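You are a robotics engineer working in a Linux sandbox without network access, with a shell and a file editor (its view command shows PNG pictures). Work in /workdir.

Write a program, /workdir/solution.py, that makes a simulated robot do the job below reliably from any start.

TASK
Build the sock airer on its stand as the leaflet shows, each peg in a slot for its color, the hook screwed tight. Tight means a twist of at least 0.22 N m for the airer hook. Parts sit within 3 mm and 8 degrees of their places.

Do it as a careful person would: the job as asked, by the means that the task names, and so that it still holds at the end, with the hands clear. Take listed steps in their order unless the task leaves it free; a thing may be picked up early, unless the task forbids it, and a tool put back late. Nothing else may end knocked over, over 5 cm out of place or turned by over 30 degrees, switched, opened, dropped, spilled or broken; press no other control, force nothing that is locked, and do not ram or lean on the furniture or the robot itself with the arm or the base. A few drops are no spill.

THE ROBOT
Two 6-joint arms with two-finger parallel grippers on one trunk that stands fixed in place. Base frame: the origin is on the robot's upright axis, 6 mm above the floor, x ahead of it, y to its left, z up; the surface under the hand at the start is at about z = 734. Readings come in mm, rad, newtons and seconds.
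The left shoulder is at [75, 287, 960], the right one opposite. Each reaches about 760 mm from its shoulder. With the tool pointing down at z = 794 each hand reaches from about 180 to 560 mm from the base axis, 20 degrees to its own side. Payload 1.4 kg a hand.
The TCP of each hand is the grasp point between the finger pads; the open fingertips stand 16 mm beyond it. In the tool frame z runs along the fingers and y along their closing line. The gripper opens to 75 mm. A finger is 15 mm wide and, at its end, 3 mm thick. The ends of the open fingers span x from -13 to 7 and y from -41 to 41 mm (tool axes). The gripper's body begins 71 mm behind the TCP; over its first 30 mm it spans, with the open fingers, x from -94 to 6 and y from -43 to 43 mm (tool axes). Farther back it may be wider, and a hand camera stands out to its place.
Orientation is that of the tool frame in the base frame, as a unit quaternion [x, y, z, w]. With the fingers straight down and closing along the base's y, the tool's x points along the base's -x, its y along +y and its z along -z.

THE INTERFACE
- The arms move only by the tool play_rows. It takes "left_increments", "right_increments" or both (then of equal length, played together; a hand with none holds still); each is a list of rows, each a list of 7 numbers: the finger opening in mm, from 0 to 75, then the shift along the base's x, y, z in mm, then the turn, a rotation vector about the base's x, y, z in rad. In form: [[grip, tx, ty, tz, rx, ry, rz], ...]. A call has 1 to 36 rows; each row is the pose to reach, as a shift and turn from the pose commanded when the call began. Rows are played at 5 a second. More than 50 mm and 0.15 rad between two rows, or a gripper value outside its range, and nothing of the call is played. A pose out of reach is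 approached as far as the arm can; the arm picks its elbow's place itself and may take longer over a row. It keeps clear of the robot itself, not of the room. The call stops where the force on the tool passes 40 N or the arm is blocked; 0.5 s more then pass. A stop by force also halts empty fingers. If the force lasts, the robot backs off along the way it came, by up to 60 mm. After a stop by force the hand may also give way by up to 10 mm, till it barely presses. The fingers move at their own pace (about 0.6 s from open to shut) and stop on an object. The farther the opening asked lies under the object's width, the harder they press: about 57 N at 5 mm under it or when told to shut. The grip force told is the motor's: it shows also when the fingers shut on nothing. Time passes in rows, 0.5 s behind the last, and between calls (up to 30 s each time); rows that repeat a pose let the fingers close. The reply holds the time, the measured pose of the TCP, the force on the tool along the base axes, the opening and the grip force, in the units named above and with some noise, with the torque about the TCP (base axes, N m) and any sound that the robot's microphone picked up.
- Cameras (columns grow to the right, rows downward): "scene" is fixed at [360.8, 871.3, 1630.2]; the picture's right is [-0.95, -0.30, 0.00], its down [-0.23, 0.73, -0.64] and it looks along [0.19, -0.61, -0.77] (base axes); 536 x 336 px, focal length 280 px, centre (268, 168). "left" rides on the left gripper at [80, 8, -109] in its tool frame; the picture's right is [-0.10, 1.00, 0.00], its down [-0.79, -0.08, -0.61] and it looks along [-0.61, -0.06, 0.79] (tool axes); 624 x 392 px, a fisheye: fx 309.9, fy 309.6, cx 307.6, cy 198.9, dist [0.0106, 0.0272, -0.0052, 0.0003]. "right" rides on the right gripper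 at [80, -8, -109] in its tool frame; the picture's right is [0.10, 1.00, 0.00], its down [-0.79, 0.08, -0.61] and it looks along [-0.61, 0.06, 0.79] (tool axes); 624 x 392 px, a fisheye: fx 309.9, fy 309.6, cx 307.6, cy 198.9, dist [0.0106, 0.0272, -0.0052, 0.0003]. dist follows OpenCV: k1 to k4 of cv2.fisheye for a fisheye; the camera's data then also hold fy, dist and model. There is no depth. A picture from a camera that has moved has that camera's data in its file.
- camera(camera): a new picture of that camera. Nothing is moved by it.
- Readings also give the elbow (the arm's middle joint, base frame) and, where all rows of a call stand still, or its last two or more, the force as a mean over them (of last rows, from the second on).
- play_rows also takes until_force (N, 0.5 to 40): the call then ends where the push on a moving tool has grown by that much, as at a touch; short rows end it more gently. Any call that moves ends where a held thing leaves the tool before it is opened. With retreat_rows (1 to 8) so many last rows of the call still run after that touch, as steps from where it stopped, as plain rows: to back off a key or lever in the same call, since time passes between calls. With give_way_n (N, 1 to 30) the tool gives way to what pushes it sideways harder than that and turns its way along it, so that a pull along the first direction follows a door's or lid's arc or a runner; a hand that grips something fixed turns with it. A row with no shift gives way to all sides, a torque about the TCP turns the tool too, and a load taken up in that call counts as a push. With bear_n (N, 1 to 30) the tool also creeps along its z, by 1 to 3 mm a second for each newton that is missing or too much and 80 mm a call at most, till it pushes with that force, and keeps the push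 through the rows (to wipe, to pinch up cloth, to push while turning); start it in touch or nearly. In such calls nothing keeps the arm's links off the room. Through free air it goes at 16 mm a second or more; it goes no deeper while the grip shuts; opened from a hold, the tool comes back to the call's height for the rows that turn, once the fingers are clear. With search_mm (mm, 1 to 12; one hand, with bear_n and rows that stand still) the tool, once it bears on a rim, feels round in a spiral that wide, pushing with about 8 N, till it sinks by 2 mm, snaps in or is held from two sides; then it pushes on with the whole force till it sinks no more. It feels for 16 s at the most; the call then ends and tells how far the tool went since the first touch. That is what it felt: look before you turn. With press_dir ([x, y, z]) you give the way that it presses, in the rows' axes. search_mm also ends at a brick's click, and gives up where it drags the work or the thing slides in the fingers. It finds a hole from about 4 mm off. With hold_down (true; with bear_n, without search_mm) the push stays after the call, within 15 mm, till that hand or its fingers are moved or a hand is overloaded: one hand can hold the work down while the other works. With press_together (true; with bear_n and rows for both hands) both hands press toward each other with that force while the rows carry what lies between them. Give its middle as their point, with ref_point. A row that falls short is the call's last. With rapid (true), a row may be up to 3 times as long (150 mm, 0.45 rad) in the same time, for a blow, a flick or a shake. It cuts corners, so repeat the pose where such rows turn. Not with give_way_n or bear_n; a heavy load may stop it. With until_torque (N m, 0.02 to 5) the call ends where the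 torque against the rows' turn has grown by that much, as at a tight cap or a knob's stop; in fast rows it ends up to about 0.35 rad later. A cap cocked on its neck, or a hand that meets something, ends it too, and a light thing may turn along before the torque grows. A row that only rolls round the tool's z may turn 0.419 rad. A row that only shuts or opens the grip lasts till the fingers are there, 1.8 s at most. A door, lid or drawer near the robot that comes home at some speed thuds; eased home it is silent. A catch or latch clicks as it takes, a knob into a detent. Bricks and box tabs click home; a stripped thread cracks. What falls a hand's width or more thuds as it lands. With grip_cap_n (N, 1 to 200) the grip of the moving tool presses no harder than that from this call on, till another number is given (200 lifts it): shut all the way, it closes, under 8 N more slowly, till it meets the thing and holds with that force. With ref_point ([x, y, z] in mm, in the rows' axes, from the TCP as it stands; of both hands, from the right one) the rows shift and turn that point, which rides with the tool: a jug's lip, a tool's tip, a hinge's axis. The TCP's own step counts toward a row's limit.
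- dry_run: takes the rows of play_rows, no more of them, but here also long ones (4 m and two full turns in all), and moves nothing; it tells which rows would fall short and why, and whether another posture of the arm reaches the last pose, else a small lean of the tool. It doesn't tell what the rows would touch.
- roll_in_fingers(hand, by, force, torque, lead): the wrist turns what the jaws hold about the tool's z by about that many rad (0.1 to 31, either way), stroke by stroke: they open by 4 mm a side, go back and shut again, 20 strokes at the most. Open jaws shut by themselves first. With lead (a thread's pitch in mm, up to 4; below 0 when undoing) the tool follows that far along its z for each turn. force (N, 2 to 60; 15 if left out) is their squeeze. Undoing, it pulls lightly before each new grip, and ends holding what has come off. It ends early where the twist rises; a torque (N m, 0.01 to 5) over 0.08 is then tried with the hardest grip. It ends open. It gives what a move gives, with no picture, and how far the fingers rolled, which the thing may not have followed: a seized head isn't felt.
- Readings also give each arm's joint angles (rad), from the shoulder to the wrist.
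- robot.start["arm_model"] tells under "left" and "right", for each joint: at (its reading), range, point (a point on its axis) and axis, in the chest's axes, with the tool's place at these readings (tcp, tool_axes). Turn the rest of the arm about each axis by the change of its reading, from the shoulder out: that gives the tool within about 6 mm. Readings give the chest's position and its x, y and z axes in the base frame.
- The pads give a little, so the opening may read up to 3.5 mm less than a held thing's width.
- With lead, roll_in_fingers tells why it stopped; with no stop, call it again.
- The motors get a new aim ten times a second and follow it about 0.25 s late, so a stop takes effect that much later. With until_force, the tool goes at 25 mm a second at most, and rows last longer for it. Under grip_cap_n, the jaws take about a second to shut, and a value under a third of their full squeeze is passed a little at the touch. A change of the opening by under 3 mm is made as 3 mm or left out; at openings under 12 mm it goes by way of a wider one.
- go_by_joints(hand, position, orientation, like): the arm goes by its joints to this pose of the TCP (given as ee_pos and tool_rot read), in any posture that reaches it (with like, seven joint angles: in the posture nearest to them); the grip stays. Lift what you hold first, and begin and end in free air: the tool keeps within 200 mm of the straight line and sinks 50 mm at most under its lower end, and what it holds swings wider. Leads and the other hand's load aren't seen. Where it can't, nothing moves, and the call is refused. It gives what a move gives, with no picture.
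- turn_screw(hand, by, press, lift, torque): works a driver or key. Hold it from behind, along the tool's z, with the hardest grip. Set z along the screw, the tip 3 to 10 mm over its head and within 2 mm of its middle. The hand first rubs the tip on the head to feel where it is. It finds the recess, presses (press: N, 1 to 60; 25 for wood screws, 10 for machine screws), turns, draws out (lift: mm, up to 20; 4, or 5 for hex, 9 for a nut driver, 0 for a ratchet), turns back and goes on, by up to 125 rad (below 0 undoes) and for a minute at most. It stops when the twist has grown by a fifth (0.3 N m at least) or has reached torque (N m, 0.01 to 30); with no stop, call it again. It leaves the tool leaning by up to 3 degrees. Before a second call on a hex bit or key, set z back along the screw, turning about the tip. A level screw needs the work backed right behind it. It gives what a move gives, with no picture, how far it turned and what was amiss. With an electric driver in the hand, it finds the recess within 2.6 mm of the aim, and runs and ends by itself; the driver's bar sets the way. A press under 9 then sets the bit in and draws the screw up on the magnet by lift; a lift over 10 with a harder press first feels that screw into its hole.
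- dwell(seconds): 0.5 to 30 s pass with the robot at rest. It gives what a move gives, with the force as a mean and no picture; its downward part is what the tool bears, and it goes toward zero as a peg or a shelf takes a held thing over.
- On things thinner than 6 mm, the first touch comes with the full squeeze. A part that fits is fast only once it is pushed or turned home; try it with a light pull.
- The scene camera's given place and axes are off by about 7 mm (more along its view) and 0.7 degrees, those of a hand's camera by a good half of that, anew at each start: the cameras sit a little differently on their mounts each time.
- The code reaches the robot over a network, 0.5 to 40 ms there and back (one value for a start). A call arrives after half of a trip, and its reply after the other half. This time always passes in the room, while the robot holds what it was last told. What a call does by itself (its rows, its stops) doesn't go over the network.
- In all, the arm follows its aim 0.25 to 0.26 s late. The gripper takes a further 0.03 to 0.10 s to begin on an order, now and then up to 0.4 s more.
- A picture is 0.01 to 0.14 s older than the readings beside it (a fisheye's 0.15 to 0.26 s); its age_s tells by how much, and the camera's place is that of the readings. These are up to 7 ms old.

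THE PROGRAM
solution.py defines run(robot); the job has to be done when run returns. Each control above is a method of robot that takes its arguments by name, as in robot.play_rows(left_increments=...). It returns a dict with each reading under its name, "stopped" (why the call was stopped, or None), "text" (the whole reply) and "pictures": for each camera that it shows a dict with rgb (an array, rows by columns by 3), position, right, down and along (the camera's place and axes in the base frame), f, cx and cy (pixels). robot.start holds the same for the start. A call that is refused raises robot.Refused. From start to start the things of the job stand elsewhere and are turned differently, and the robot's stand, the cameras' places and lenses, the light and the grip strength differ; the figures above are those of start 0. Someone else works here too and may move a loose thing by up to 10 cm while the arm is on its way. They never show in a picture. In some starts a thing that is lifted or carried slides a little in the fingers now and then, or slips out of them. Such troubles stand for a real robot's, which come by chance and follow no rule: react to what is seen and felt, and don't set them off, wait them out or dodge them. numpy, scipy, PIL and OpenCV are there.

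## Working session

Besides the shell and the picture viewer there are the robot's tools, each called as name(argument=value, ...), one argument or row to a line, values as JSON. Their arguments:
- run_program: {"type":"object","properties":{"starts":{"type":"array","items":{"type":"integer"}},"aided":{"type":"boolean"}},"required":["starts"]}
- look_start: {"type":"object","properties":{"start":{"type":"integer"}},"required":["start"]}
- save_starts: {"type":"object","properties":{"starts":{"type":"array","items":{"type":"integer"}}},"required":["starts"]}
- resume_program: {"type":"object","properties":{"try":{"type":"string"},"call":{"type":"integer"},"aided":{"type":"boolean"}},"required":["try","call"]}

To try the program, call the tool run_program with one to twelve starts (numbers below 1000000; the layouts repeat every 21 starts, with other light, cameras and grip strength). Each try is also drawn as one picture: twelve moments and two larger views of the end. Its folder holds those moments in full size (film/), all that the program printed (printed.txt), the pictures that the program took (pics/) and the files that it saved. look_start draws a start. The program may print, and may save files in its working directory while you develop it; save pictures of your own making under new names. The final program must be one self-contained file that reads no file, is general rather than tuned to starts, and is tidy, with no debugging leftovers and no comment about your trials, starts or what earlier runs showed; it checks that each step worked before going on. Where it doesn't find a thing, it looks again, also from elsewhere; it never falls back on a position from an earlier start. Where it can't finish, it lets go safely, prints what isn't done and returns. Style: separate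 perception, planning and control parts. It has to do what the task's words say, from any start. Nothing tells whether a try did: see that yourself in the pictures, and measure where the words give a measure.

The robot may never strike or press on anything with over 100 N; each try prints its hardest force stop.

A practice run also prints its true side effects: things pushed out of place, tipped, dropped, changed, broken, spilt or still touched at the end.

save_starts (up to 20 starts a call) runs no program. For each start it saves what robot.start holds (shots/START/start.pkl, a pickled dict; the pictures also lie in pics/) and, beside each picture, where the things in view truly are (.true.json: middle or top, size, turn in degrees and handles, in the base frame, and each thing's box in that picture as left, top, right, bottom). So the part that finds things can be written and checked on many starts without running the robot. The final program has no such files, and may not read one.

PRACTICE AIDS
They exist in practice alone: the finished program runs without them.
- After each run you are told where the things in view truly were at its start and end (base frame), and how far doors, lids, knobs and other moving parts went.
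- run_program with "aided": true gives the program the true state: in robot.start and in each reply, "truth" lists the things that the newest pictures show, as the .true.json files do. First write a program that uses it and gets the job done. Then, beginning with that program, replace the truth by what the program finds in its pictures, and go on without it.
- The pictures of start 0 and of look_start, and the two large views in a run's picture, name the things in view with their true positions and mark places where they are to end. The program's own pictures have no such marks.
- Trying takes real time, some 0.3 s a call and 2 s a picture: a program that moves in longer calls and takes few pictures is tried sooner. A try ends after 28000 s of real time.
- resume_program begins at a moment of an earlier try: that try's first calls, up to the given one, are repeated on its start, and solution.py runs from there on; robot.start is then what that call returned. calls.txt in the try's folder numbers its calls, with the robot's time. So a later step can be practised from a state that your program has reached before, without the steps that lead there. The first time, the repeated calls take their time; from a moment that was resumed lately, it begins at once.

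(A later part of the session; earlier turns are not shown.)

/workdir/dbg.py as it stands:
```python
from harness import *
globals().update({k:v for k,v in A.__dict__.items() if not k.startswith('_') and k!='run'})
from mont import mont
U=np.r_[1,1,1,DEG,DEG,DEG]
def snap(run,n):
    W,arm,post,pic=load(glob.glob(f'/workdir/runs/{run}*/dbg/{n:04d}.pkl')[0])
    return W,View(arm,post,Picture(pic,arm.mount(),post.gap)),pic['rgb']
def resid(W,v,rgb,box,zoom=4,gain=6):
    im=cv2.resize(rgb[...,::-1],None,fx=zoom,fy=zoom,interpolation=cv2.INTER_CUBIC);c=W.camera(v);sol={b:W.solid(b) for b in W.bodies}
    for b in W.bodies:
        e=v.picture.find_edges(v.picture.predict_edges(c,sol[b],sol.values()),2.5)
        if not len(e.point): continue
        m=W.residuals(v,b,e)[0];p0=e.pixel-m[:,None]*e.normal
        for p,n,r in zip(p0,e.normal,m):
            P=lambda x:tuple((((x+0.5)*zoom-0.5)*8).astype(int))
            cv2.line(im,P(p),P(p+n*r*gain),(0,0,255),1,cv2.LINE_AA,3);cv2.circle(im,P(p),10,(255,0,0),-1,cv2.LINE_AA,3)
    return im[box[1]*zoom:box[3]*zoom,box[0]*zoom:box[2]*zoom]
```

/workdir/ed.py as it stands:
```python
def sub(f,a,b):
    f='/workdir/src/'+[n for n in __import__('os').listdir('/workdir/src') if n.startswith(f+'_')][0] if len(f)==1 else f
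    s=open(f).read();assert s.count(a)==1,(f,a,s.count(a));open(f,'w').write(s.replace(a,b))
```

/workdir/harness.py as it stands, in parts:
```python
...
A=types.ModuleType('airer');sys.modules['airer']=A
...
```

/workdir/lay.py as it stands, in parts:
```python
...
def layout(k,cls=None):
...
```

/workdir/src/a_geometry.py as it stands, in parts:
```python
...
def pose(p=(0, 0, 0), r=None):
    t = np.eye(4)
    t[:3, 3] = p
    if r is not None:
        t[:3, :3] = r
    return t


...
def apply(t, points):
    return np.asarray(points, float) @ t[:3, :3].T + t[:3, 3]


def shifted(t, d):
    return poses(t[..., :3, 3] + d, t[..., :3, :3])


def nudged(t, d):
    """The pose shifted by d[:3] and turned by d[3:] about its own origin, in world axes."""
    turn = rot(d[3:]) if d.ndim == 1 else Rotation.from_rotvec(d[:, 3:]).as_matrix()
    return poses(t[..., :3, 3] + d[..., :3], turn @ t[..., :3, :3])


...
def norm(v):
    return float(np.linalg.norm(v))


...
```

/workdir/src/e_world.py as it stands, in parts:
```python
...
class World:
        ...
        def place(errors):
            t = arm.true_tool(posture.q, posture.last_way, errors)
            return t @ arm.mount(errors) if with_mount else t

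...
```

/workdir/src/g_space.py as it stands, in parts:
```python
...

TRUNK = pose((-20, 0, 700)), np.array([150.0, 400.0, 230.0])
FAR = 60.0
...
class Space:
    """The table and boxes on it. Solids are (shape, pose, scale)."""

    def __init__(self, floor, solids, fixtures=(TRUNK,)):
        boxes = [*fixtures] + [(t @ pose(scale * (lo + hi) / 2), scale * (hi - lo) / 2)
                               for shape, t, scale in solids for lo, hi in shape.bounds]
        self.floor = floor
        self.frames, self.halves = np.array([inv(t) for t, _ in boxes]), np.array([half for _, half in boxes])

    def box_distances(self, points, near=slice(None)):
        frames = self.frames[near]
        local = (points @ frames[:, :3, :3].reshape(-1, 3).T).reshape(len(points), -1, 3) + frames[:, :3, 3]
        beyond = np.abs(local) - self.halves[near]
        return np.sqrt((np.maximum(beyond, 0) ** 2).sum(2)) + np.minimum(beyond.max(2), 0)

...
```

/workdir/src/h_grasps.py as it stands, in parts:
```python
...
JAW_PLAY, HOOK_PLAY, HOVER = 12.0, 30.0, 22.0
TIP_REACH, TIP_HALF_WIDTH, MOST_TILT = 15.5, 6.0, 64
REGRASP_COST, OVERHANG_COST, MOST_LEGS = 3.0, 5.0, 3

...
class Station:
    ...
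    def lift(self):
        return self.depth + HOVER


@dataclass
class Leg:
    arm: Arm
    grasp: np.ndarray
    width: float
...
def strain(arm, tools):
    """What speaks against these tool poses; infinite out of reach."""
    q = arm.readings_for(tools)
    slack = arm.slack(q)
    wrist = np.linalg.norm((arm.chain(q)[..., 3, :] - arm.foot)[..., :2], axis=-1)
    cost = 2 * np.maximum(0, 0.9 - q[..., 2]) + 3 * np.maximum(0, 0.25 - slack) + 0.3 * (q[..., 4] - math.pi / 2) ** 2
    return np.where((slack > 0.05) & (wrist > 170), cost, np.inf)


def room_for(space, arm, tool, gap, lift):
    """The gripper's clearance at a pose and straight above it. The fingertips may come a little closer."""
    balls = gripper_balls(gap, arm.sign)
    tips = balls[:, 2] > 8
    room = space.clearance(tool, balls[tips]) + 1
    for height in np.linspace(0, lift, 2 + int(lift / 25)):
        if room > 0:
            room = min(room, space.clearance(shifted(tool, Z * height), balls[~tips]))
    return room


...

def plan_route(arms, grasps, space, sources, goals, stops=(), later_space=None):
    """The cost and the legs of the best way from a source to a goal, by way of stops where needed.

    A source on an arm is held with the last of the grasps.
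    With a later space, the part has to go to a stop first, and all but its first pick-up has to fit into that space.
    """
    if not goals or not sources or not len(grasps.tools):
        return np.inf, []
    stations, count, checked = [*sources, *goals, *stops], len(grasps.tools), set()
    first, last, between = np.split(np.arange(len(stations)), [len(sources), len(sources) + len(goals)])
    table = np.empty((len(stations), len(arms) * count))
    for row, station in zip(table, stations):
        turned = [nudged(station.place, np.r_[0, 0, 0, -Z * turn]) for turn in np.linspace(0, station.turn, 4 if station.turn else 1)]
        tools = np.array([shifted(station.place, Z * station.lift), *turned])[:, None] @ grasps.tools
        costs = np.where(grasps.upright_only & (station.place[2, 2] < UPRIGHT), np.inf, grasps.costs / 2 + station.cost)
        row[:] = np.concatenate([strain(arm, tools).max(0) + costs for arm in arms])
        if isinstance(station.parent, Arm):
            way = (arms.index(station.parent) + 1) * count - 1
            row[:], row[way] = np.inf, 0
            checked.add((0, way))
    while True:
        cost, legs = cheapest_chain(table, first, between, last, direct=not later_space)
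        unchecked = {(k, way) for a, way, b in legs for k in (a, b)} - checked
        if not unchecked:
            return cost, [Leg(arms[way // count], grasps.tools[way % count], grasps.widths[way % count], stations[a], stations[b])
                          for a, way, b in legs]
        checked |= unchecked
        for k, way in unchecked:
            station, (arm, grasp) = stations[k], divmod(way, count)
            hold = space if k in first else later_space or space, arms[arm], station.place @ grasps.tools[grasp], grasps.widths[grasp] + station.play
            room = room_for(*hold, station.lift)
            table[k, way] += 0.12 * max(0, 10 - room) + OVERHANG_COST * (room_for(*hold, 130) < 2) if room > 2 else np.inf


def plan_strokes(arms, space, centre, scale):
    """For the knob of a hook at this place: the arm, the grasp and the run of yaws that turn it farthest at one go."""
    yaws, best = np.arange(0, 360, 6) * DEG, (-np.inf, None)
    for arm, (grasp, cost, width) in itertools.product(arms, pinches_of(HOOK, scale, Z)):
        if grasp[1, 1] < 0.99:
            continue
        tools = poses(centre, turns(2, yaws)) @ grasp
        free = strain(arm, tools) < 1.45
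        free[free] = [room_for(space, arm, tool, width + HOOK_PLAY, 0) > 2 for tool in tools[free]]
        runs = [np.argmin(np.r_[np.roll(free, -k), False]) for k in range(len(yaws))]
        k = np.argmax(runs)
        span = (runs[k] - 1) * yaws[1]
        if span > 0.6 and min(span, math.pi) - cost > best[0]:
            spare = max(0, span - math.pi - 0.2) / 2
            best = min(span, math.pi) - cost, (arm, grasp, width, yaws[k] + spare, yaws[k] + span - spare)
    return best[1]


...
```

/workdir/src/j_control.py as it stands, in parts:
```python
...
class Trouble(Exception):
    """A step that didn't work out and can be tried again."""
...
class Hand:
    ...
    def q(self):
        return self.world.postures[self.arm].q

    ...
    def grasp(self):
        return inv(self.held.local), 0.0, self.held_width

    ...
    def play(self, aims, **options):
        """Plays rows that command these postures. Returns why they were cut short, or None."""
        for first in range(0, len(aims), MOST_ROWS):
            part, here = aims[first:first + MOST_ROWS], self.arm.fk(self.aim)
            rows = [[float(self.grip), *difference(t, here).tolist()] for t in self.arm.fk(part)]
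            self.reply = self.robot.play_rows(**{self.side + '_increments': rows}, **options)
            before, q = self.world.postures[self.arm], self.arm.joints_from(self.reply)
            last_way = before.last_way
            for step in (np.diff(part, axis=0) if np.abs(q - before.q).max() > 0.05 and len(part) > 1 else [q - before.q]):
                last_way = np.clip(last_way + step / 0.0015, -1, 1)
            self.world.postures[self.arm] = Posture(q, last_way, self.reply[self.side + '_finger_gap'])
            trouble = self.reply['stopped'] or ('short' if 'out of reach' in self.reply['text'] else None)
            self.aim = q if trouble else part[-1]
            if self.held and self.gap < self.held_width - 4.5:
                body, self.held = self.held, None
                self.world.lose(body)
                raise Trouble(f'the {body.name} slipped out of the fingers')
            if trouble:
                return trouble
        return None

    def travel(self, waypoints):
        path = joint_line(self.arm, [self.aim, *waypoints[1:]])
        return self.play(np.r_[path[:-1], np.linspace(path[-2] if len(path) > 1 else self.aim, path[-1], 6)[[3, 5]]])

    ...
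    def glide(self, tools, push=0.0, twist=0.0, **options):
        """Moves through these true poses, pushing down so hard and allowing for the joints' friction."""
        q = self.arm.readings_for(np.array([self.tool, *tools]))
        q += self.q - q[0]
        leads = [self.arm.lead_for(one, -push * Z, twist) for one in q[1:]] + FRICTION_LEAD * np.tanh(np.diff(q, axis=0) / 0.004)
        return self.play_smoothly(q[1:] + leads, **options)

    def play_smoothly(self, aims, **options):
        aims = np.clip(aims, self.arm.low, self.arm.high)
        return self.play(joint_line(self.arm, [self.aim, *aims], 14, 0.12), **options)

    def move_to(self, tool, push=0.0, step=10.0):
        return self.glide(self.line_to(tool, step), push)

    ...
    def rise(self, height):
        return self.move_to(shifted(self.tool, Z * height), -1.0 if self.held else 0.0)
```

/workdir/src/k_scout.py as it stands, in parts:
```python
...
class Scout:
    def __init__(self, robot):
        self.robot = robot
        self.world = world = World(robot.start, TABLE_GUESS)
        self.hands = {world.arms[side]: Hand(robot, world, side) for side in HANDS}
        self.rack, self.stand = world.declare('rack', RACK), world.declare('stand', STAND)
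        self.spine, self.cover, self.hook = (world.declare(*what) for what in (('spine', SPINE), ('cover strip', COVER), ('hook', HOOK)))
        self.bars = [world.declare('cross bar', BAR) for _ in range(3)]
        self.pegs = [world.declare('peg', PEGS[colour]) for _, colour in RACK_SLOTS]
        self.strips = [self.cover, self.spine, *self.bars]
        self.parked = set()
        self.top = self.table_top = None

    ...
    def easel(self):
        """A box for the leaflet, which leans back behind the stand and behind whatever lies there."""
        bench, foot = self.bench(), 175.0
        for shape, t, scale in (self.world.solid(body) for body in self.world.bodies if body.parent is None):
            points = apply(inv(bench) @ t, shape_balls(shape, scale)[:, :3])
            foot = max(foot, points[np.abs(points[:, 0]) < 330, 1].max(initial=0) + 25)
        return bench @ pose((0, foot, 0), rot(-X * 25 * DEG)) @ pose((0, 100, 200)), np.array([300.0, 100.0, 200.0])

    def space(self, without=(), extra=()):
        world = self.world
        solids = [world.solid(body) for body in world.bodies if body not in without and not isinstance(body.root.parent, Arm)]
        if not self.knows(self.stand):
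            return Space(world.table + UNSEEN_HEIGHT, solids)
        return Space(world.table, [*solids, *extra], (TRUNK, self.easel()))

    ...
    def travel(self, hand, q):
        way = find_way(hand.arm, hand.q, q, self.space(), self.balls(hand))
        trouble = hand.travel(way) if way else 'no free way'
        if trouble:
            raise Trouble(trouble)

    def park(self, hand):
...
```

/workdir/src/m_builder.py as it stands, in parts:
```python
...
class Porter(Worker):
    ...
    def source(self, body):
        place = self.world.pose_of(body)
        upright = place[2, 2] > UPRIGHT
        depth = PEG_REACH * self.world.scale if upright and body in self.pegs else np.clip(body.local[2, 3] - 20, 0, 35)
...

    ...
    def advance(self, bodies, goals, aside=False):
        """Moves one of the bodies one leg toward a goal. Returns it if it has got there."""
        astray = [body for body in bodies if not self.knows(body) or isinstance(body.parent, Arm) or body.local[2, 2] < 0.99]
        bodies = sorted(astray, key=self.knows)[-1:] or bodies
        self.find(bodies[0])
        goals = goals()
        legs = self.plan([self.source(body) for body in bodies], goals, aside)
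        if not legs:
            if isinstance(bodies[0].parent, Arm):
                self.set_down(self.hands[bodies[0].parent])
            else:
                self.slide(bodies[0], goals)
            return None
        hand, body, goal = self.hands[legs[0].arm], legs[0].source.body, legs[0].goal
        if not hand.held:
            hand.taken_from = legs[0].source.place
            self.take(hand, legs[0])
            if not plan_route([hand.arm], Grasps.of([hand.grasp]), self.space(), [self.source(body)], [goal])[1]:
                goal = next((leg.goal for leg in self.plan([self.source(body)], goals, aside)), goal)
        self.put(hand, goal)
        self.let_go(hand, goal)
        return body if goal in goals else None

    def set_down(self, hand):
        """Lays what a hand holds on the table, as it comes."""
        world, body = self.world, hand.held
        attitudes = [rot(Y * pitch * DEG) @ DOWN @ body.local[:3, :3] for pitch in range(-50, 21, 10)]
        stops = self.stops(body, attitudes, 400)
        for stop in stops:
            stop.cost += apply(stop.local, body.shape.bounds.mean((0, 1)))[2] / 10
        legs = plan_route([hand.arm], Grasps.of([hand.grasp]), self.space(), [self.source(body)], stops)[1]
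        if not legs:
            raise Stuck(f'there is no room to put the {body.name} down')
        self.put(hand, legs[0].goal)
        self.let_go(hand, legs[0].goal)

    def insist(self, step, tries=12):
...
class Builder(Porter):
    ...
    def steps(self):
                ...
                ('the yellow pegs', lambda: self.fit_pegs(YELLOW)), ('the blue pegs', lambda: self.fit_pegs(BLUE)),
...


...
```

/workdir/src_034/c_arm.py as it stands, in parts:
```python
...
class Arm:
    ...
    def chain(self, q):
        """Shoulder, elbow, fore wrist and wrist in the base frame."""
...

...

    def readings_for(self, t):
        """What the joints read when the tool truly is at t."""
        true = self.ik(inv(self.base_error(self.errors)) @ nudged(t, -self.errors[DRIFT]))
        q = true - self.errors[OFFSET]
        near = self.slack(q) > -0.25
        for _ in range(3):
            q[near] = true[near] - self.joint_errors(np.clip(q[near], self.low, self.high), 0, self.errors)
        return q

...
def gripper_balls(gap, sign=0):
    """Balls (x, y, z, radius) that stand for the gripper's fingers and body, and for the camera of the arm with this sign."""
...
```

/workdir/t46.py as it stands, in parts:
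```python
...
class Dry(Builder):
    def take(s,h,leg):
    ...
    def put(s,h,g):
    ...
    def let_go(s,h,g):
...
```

```bash
cd /workdir && cp -r src src_037 && cat > /tmp/e1.py <<'EOF'
import sys; sys.path.insert(0,'/workdir')
from ed import sub
sub('g',"TRUNK = pose((-20, 0, 700)), np.array([150.0, 400.0, 230.0])","TRUNK = pose((0, 0, 700)), np.array([172.0, 400.0, 230.0])")
sub('g','''    """The table and boxes on it. Solids are (shape, pose, scale)."""

    def __init__(self, floor, solids, fixtures=(TRUNK,)):''','''    """The table and boxes on it. Solids are (shape, pose, scale); mishaps are tool poses at which a step went wrong."""

    def __init__(self, floor, solids, fixtures=(TRUNK,), mishaps=()):''')
sub('g',"        self.floor = floor\n","        self.floor, self.mishaps = floor, mishaps\n")
sub('g','''    def box_distances(self, points, near=slice(None)):''','''    def risk(self, tools):
        """How many mishaps there have been near each tool pose."""
        return sum((np.linalg.norm((tools - t)[..., :3, 3], axis=-1) < 45) & ((tools * t)[..., :3, :3].sum((-1, -2)) > 2.88) for t in self.mishaps)

    def box_distances(self, points, near=slice(None)):''')
sub('c','''    def readings_for(self, t):''','''    def readings_for(self, t, rounds=3):''')
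sub('c','''        for _ in range(3):
            q[near]''','''        for _ in range(rounds):
            q[near]''')
sub('h','''TIP_REACH, TIP_HALF_WIDTH, MOST_TILT = 15.5, 6.0, 64
REGRASP_COST, OVERHANG_COST, MOST_LEGS = 3.0, 5.0, 3''','''TIP_REACH, TIP_HALF_WIDTH, MOST_TILT, MOST_TURNING_TILT = 15.5, 6.0, 64, 54
REGRASP_COST, OVERHANG_COST, MISHAP_COST, MOST_LEGS = 3.0, 5.0, 0.7, 3''')
sub('h','''        return self.depth + HOVER

''','''        return self.depth + HOVER

    def sweep(self, step):
        """The part's poses over its turn."""
        return [nudged(self.place, np.r_[0, 0, 0, -Z * turn]) for turn in np.linspace(0, self.turn, 1 + math.ceil(self.turn / step))]

''')
sub('h','''    q = arm.readings_for(tools)
    slack = arm.slack(q)
    wrist = np.linalg.norm((arm.chain(q)[..., 3, :] - arm.foot)[..., :2], axis=-1)
    cost = 2 * np.maximum(0, 0.9 - q[..., 2]) + 3 * np.maximum(0, 0.25 - slack) + 0.3 * (q[..., 4] - math.pi / 2) ** 2
''','''    q = arm.readings_for(tools, 1)
    slack, lean = arm.slack(q), np.abs(q[..., 4] - math.pi / 2)
    wrist = np.linalg.norm((arm.chain(q)[..., 3, :] - arm.foot)[..., :2], axis=-1)
    cost = 2 * np.maximum(0, 0.9 - q[..., 2]) + 3 * np.maximum(0, 0.25 - slack) + 0.3 * lean ** 2 + 3 * np.maximum(0, lean - 1)
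''')
sub('h','''def plan_route(arms,''','''def cost_table(arms, grasps, space, stations):
    """What speaks against each way of holding at each station, as far as that can be told without looking for collisions."""
    balls = gripper_balls(grasps.widths.min() + JAW_PLAY)[-40:]
    heights = np.array([apply(tool, balls[:, :3]) for tool in grasps.tools])
    table = np.full((len(stations), len(arms), len(grasps.tools)), np.inf)
    for rows, station in zip(table, stations):
        up = station.place[2]
        fit = ((heights @ up[:3] + up[3] - balls[:, 3]).min(1) > space.floor) & ~(grasps.upright_only & (up[2] < UPRIGHT))
        if station.turn:
            fit &= -grasps.tools[:, 2, 2] > math.cos((MOST_TURNING_TILT + 0.5) * DEG)
        tools = np.array([*station.sweep(1.1), shifted(station.place, Z * station.lift)])[:, None] @ grasps.tools[fit]
        costs = grasps.costs[fit] / 2 + station.cost + MISHAP_COST * space.risk(tools[0]) ** 2
        rows[:, fit] = [strain(arm, tools).max(0) + costs for arm in arms]
    return table.reshape(len(stations), -1)


def plan_route(arms,''')
sub('h','''    table = np.empty((len(stations), len(arms) * count))
    for row, station in zip(table, stations):
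        turned = [nudged(station.place, np.r_[0, 0, 0, -Z * turn]) for turn in np.linspace(0, station.turn, 4 if station.turn else 1)]
        tools = np.array([shifted(station.place, Z * station.lift), *turned])[:, None] @ grasps.tools
        costs = np.where(grasps.upright_only & (station.place[2, 2] < UPRIGHT), np.inf, grasps.costs / 2 + station.cost)
        row[:] = np.concatenate([strain(arm, tools).max(0) + costs for arm in arms])
        if isinstance(station.parent, Arm):
            way = (arms.index(station.parent) + 1) * count - 1
            row[:], row[way] = np.inf, 0
            checked.add((0, way))
''','''    table = cost_table(arms, grasps, space, stations)
    if isinstance(sources[0].parent, Arm):
        way = (arms.index(sources[0].parent) + 1) * count - 1
        table[0], table[0, way] = np.inf, 0
        checked.add((0, way))
''')
sub('h','''            hold = space if k in first else later_space or space, arms[arm], station.place @ grasps.tools[grasp], grasps.widths[grasp] + station.play
            room = room_for(*hold, station.lift)
            table[k, way] += 0.12 * max(0, 10 - room) + OVERHANG_COST * (room_for(*hold, 130) < 2) if room > 2 else np.inf
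''','''            room = functools.partial(room_for, space if k in first else later_space or space, arms[arm], grasps.widths[grasp] + station.play)
            tools = station.sweep(0.3) @ grasps.tools[grasp]
            least = min(room(tool, station.lift) for tool in tools)
            table[k, way] += 0.12 * max(0, 10 - least) + OVERHANG_COST * (room(tools[0], 130) < 2) if least > 2 else np.inf
''')
sub('h',"def room_for(space, arm, tool, gap, lift):","def room_for(space, arm, gap, tool, lift):")
sub('h',"room_for(space, arm, tool, width + HOOK_PLAY, 0)","room_for(space, arm, width + HOOK_PLAY, tool, 0)")
sub('j','''        """Plays rows that command these postures. Returns why they were cut short, or None."""''','''        """Plays rows that command these postures. Only a stop that was asked for may cut them short."""''')
sub('j','''('short' if 'out of reach' in''','''('out of reach' if 'out of reach' in''')
sub('j','''            if trouble:
                return trouble
        return None
''','''            if trouble and 'until_torque' not in options:
                raise Trouble(trouble)
            if trouble:
                return
''')
s=open('/workdir/src/j_control.py').read()
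for a in ('self.play(','self.play_smoothly(','self.glide(','self.move_to('): s=s.replace('return '+a,a)
open('/workdir/src/j_control.py','w').write(s)
sub('k','''        trouble = hand.travel(way) if way else 'no free way'
        if trouble:
            raise Trouble(trouble)
''','''        if not way:
            raise Trouble('there is no free way')
        hand.travel(way)
''')
sub('k',"(TRUNK, self.easel()))","(TRUNK, self.easel()), self.mishaps)")
sub('k',"        self.parked = set()\n","        self.parked, self.mishaps = set(), []\n")
sub('m','''            self.take(hand, legs[0])
''','''            with self.attempt_at(legs[0].source.place @ legs[0].grasp):
                self.take(hand, legs[0])
''')
sub('m','''        self.put(hand, goal)
        self.let_go(hand, goal)
        return body if goal in goals else None
''','''        self.deliver(hand, goal)
        return body if goal in goals else None

    def deliver(self, hand, goal):
        with self.attempt_at(goal.place @ hand.grasp[0]):
            self.put(hand, goal)
            self.let_go(hand, goal)

    @contextlib.contextmanager
    def attempt_at(self, tool):
        try:
            yield
        except Trouble:
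            self.mishaps.append(tool)
            raise
''')
sub('m','''        self.put(hand, legs[0].goal)
        self.let_go(hand, legs[0].goal)
''','''        self.deliver(hand, legs[0].goal)
''')
EOF
python3 /tmp/e1.py && python3 - <<'EOF'
import sys; sys.path.insert(0,'/workdir')
from dbg import *
b=gripper_balls(40);print(len(b));print(b[-45:-30])
EOF
cat > t48.py <<'EOF'
from t46 import *
A.note=lambda *a:None
for k in map(int,sys.argv[1:]):
    J,W=layout(k,Dry);table(J);J.out=[];J.yaw=k;t=time.time()
    for name,step in J.steps()[1:6]:
        try: step();J.out.append('|')
        except Stuck as e: J.out.append('STUCK %s'%e)
    print(k,'%.0fs'%(time.time()-t),*J.out,flush=True)
EOF
cat > dry2.sh <<'EOF'
#!/bin/bash
(timeout 570 python3 t48.py 0 1 2 3 4 5 6 7 8 9 10 > v/a.txt 2>&1 & timeout 570 python3 t48.py 11 12 13 14 15 16 17 18 19 20 > v/b.txt 2>&1; wait); cat v/a.txt v/b.txt | cut -c1-${1:-300}
EOF
chmod +x dry2.sh; ./dry2.sh
```

```text
154
[[-65.6  34.  -66.   14. ]
 [-49.2 -34.  -66.   14. ]
 [-49.2  34.  -66.   14. ]
 [-32.8 -34.  -66.   14. ]
 [-32.8  34.  -66.   14. ]
 [-16.4 -34.  -66.   14. ]
 [-16.4  34.  -66.   14. ]
 [  0.  -34.  -66.   14. ]
 [  0.   34.  -66.   14. ]
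 [-82.  -36.  -84.   16. ]
 [-82.  -18.  -84.   16. ]
 [-82.    0.  -84.   16. ]
 [-82.   18.  -84.   16. ]
 [-82.   36.  -84.   16. ]
 [-63.  -36.  -84.   16. ]]
0 19s rho36_ rho36_ DRAGho(24,-25)NO DRAGho(-24,25)NO DRAGho(25,24)NO DRAGho(-25,-24)NO rco24_ DRAGho(24,-25)NO DRAGho(-24,25)NO DRAGho(25,24)NO DRAGho(-25,-24)NO | lsp16_ rsp48 | lcr32 lcr32 lcr40 | rco48 | DRAGho(24,-25)NO DRAGho(-24,25)NO DRAGho(25,24)NO DRAGho(-25,-24)NO STUCK no hand gets at th
1 22s lho44_ lcr16_ rco48_ | lsp16 | lcr16 lcr16 lcr48 | rco40 | lho12T175 screw l12/191 |
2 17s rho12_ rho36_ | lsp16 | lcr16 lcr16 lcr24 | rco48 | rho40T70 screw l12/191 |
3 27s lho12_ lho48_ DRAGcr(10,-33)l DRAGcr(10,-33)l DRAGcr(-21,-21)l lco32_ | lsp8 | lcr16 lcr0 lcr40 | lco16 | lho12T175 screw l12/191 |
4 17s lho4_ lho40_ | lsp16 | lcr16 lcr16 lcr16 | rco40 | lho12T175 screw l12/191 |
5 37s rho48_ DRAGho(0,130)NO DRAGho(31,31)NO DRAGho(15,0)NO DRAGho(23,25)NO DRAGho(-23,-25)NO DRAGho(-25,23)NO DRAGho(25,-23)NO DRAGco(-90,52)r lco48_ rco48_ DRAGho(-33,125)NO DRAGho(25,14)NO DRAGho(22,38)NO DRAGho(23,25)NO DRAGho(-23,-25)NO DRAGho(-25,23)NO DRAGho(25,-23)NO | lsp8 | lcr16 lcr16 lcr
6 10s lho40_ | lsp16 | lcr24 lcr32 lcr32 | rco48 | lho16T175 screw l12/191 |
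7 26s lho52_ DRAGco(0,-45)r lco48_ lco48_ DRAGco(15,25)r lco48_ DRAGco(7,12)r DRAGco(-3,14)r lco48_ DRAGco(15,25)r lco48_ DRAGco(7,12)r DRAGco(-3,14)r lco48_ DRAGco(15,25)r | lsp0 | lcr16 lcr16 lcr16 | DRAGco(0,-130)r DRAGco(31,-115)r rco48 | lho12T175 screw l12/191 |
8 24s DRAGho(-125,-33)l lho36_ lcr32_ | lsp16 | lcr24 lcr32 lcr40 | rco48 | lho24T175 screw l12/191 |
9 15s rho20_ rho36_ rho20_ | lsp32 | lcr16 lcr16 lcr32 | rco40 | rho44T100 screw l12/191 |
10 17s lho36_ lcr8_ DRAGco(-45,0)r | lsp16 | lcr16 lcr16 lcr32 | rco48 | lho12T175 screw l12/191 |
11 28s DRAGho(0,-75)r DRAGho(-125,-33)r rho20_ rho36_ rcr24_ | lsp16 | lcr24 rcr24 lcr32 | rco24 | rho32T100 screw l12/191 |
12 36s rho16_ rho52_ DRAGho(18,29)NO DRAGho(-18,-29)NO DRAGho(-29,18)NO DRAGho(29,-18)NO rco40_ DRAGho(18,29)NO DRAGho(-18,-29)NO DRAGho(-29,18)NO DRAGho(29,-18)NO | lsp0 | lcr16 lcr16 lcr16 | rco48 | DRAGho(18,29)NO DRAGho(-18,-29)NO DRAGho(-29,18)NO DRAGho(29,-18)NO STUCK no hand gets at the hook
13 15s rho12_ rho36_ rco24_ | lsp48 | lcr32 lcr24 lcr40 | rco48 | rho48T70 screw l48/126 |
14 92s DRAGho(2,-34)r DRAGho(2,-34)r DRAGho(2,-34)r DRAGho(2,-34)r DRAGho(2,-34)r DRAGho(2,-34)r DRAGho(2,-34)r DRAGco(6,34)r DRAGco(6,34)r DRAGco(6,34)r DRAGco(6,34)r DRAGco(6,34)r DRAGco(6,34)r DRAGco(6,34)r DRAGho(-91,-91)r DRAGho(-84,-84)r rho36_ DRAGho(27,-22)NO DRAGho(-27,22)NO DRAGho(22,27)NO
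15 33s rho16_ rho48_ lcr16_ | lsp40 | lcr24 lcr24 lcr24 | rco24 | rho44T135 screw l12/191 |
16 25s DRAGho(31,115)NO DRAGho(0,-90)r rho48_ DRAGco(-7,-28)r DRAGco(-14,3)r DRAGco(-31,-115)r rco16_ | lsp16_ rsp48 | lcr32 lcr40 lcr48 | rco48 | lho48T100 screw l48/120 |
17 25s rho16_ rho40_ lcr16_ | lsp8 | lcr16 lcr16 lcr32 | lco48 | lho36T175 screw l12/191 |
18 28s rho16_ rho36_ rcr40_ lco48_ | lsp16 | lcr16 lcr16 rcr40_ lcr16 | lco16 | rho40T70 screw l12/191 |
19 11s lho36_ lcr32_ | lsp32 | lcr16 lcr40 lcr32 | rco40 | lho32T100 screw l40/150 |
20 12s rho44_ lco48_ | lsp16 | lcr16 lcr16 lcr24 | rco24 | rho40T100 screw l12/191 |
```

```bash
cd /workdir && python3 lay.py && cat t20.py | head -30
```

```text
from lay import *
def table(J):
    W=J.world;b=J.bench()
    J.top=TopView([],W.table);kit=np.vstack([apply(t,shape_balls(sh,s)[:,:3]) for sh,t,s in map(W.solid,W.bodies)]);kit=apply(inv(b),kit)
    J.table_top=J.top.region(apply(b,corners((kit[:,0].min()-80,min(-222,kit[:,1].min()-20),0),(640,max(130,kit[:,1].max()+15),1))))
if __name__=='__main__':
  for k in map(int,sys.argv[1:]):
    J,W=layout(k,Builder);table(J);t=time.time();print(k,[b.name for b in W.bodies if b.name not in('peg','stand','rack') and J.in_the_way(b)])
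    for b in J.bars:
        if J.in_the_way(b): J.route([b],J.seats(J.stand,SPINE_SEAT@BAR_SEATS[0],33),True)
    if J.in_the_way(J.cover): J.route([J.cover],J.seats(J.stand,SPINE_SEAT@COVER_SEAT,21),True)
    legs=J.route([J.hook],J.standing_stops(J.hook));print(time.time()-t)
    for l in legs or []: print([np.degrees(np.arccos(-(s.place@l.grasp)[2,2])).round() for s in (l.source,l.goal)],np.degrees(np.arccos(l.goal.local[2,2])))
```

View /workdir/v/m.png

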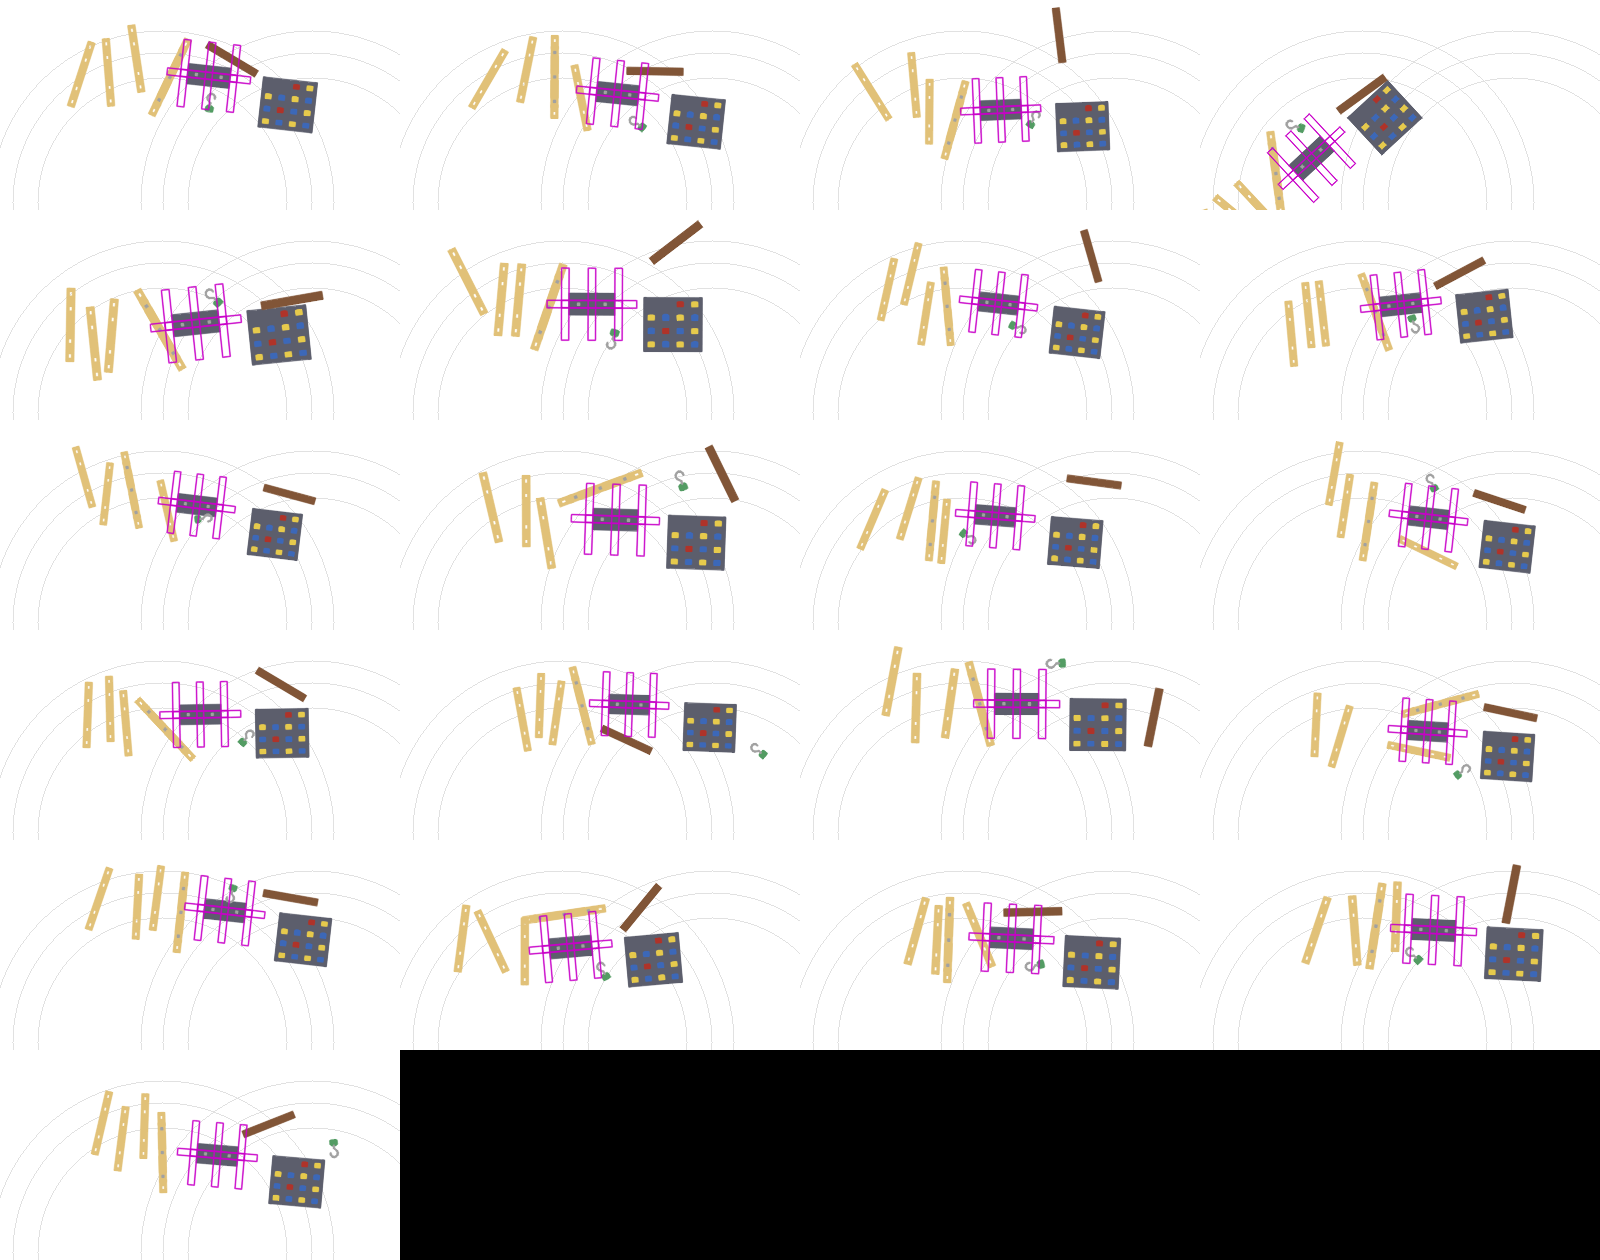

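run_program(
  starts=[1],
  aided=true,
)

```text
start 1: the program crashed; ended at 1808 s after 1087 calls; force stops 0; side effects: none; picture: runs/038_start1/film.png
truly, at the start (base frame, mm): airer spine middle [566.0, 324.0, 755.0], turned -1.0 degrees; cross bar middle [481.0, 219.0, 737.0], turned 11.0 degrees; cross bar middle [559.0, 590.0, 737.0], turned -30.0 degrees; cross bar middle [596.0, 436.0, 737.0], turned 168.0 degrees; cover strip middle [585.0, -79.0, 736.0], turned 89.0 degrees; red hanging peg middle [451.0, -277.0, 774.0], turned -96.0 degrees; red hanging peg middle [359.0, -213.0, 774.0], turned -96.0 degrees; yellow hanging peg middle [316.0, -155.0, 774.0], turned -96.0 degrees; yellow hanging peg middle [304.0, -260.0, 774.0], turned -96.0 degrees; yellow hanging peg middle [347.0, -319.0, 774.0], turned -96.0 degrees; yellow hanging peg middle [414.0, -166.0, 774.0], turned -96.0 degrees; yellow hanging peg middle [402.0, -271.0, 774.0], turned -96.0 degrees; yellow hanging peg middle [445.0, -330.0, 774.0], turned -96.0 degrees; blue hanging peg middle [310.0, -207.0, 774.0], turned -96.0 degrees; blue hanging peg middle [298.0, -313.0, 774.0], turned -96.0 degrees; blue hanging peg middle [365.0, -160.0, 774.0], turned -96.0 degrees
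truly, at the end (base frame, mm): airer spine middle [496.0, 72.0, 829.0], turned -96.0 degrees; cross bar middle [496.0, 72.0, 825.0], turned -8.0 degrees; cross bar middle [485.0, -26.0, 825.0], turned -7.0 degrees; cross bar middle [507.0, 170.0, 825.0], turned 172.0 degrees; cover strip middle [496.0, 72.0, 836.0], turned 83.0 degrees; yellow hanging peg middle [554.0, 64.0, 809.0], turned -8.0 degrees; yellow hanging peg middle [567.0, 162.0, 821.0], turned -8.0 degrees; yellow hanging peg middle [426.0, -18.0, 809.0], turned 174.0 degrees; yellow hanging peg middle [544.0, -33.0, 809.0], turned 171.0 degrees; yellow hanging peg middle [437.0, 81.0, 809.0], turned 172.0 degrees; yellow hanging peg middle [448.0, 178.0, 808.0], turned -8.0 degrees; blue hanging peg middle [611.0, 54.0, 841.0], turned -8.0 degrees; blue hanging peg middle [298.0, -313.0, 774.0], turned -96.0 degrees; blue hanging peg middle [365.0, -160.0, 774.0], turned -96.0 degrees; blue hanging peg middle [408.0, -218.0, 774.0], turned -96.0 degrees; airer hook middle [496.0, 72.0, 878.0], turned 0.0 degrees
the fingers
346 Done: the cover strip
600 Done: the hook screwed tight
1017 Done: the yellow pegs
1079 Trying again: the peg is not where it was
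Traceback (most recent call last):
  File "solution.py", line 8, in run
    try: A.run(rob)
         ~~~~~^^^^^
  File "/workdir/src/m_builder.py", line 298, in run
    steps[0][1]()
    ~~~~~~~~~~~^^
  File "/workdir/src/m_builder.py", line 289, in <lambda>
    ('the yellow pegs', lambda: self.fit_pegs(YELLOW)), ('the blue pegs', lambda: self.fit_pegs(BLUE)),
                                                                                  ~~~~~~~~~~~~~^^^^^^
  File "/workdir/src/m_builder.py", line 275, in fit_pegs
    pegs.remove(self.insist(lambda: self.fill_slot(parent, slot, pegs)))
                ~~~~~~~~~~~^^^^^^^^^^^^^^^^^^^^^^^^^^^^^^^^^^^^^^^^^^^^
  File "/workdir/src/m_builder.py", line 183, in insist
    result = step()
  File "/workdir/src/m_builder.py", line 275, in <lambda>
    pegs.remove(self.insist(lambda: self.fill_slot(parent, slot, pegs)))
                                    ~~~~~~~~~~~~~~^^^^^^^^^^^^^^^^^^^^
  File "/workdir/src/m_builder.py", line 259, in fill_slot
    peg = self.advance(pegs, lambda: self.slot_seats(parent, slot))
  File "/workdir/src/m_builder.py", line 134, in advance
    self.find(bodies[0])
    ~~~~~~~~~^^^^^^^^^^^
  File "/workdir/src/k_scout.py", line 320, in find
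    self.search([body], views)
    ~~~~~~~~~~~^^^^^^^^^^^^^^^
  File "/workdir/src/k_scout.py", line 310, in search
    if self.adopt_best(body, ((0, None, place, ON_TABLE) for place in places), views, enough=0):
       ~~~~~~~~~~~~~~~^^^^^^^^^^^^^^^^^^^^^^^^^^^^^^^^^^^^^^^^^^^^^^^^^^^^^^^^^^^^^^^^^^^^^^^^^
  File "/workdir/src/k_scout.py", line 287, in adopt_best
    for score, *place in candidates:
                         ^^^^^^^^^^
  File "/workdir/src/k_scout.py", line 310, in <genexpr>
    if self.adopt_best(body, ((0, None, place, ON_TABLE) for place in places), views, enough=0):
                                                                      ^^^^^^
  File "/workdir/src/f_detect.py", line 244, in matches
    likely = (cv2.blur(self.maps[material], (5, 5)) > 0.45) & (cv2.blur(self.maps[None], (window, window)) > 0.2)
                       ~~~~~~~~~^^^^^^^^^^
KeyError: np.int64(6)
```

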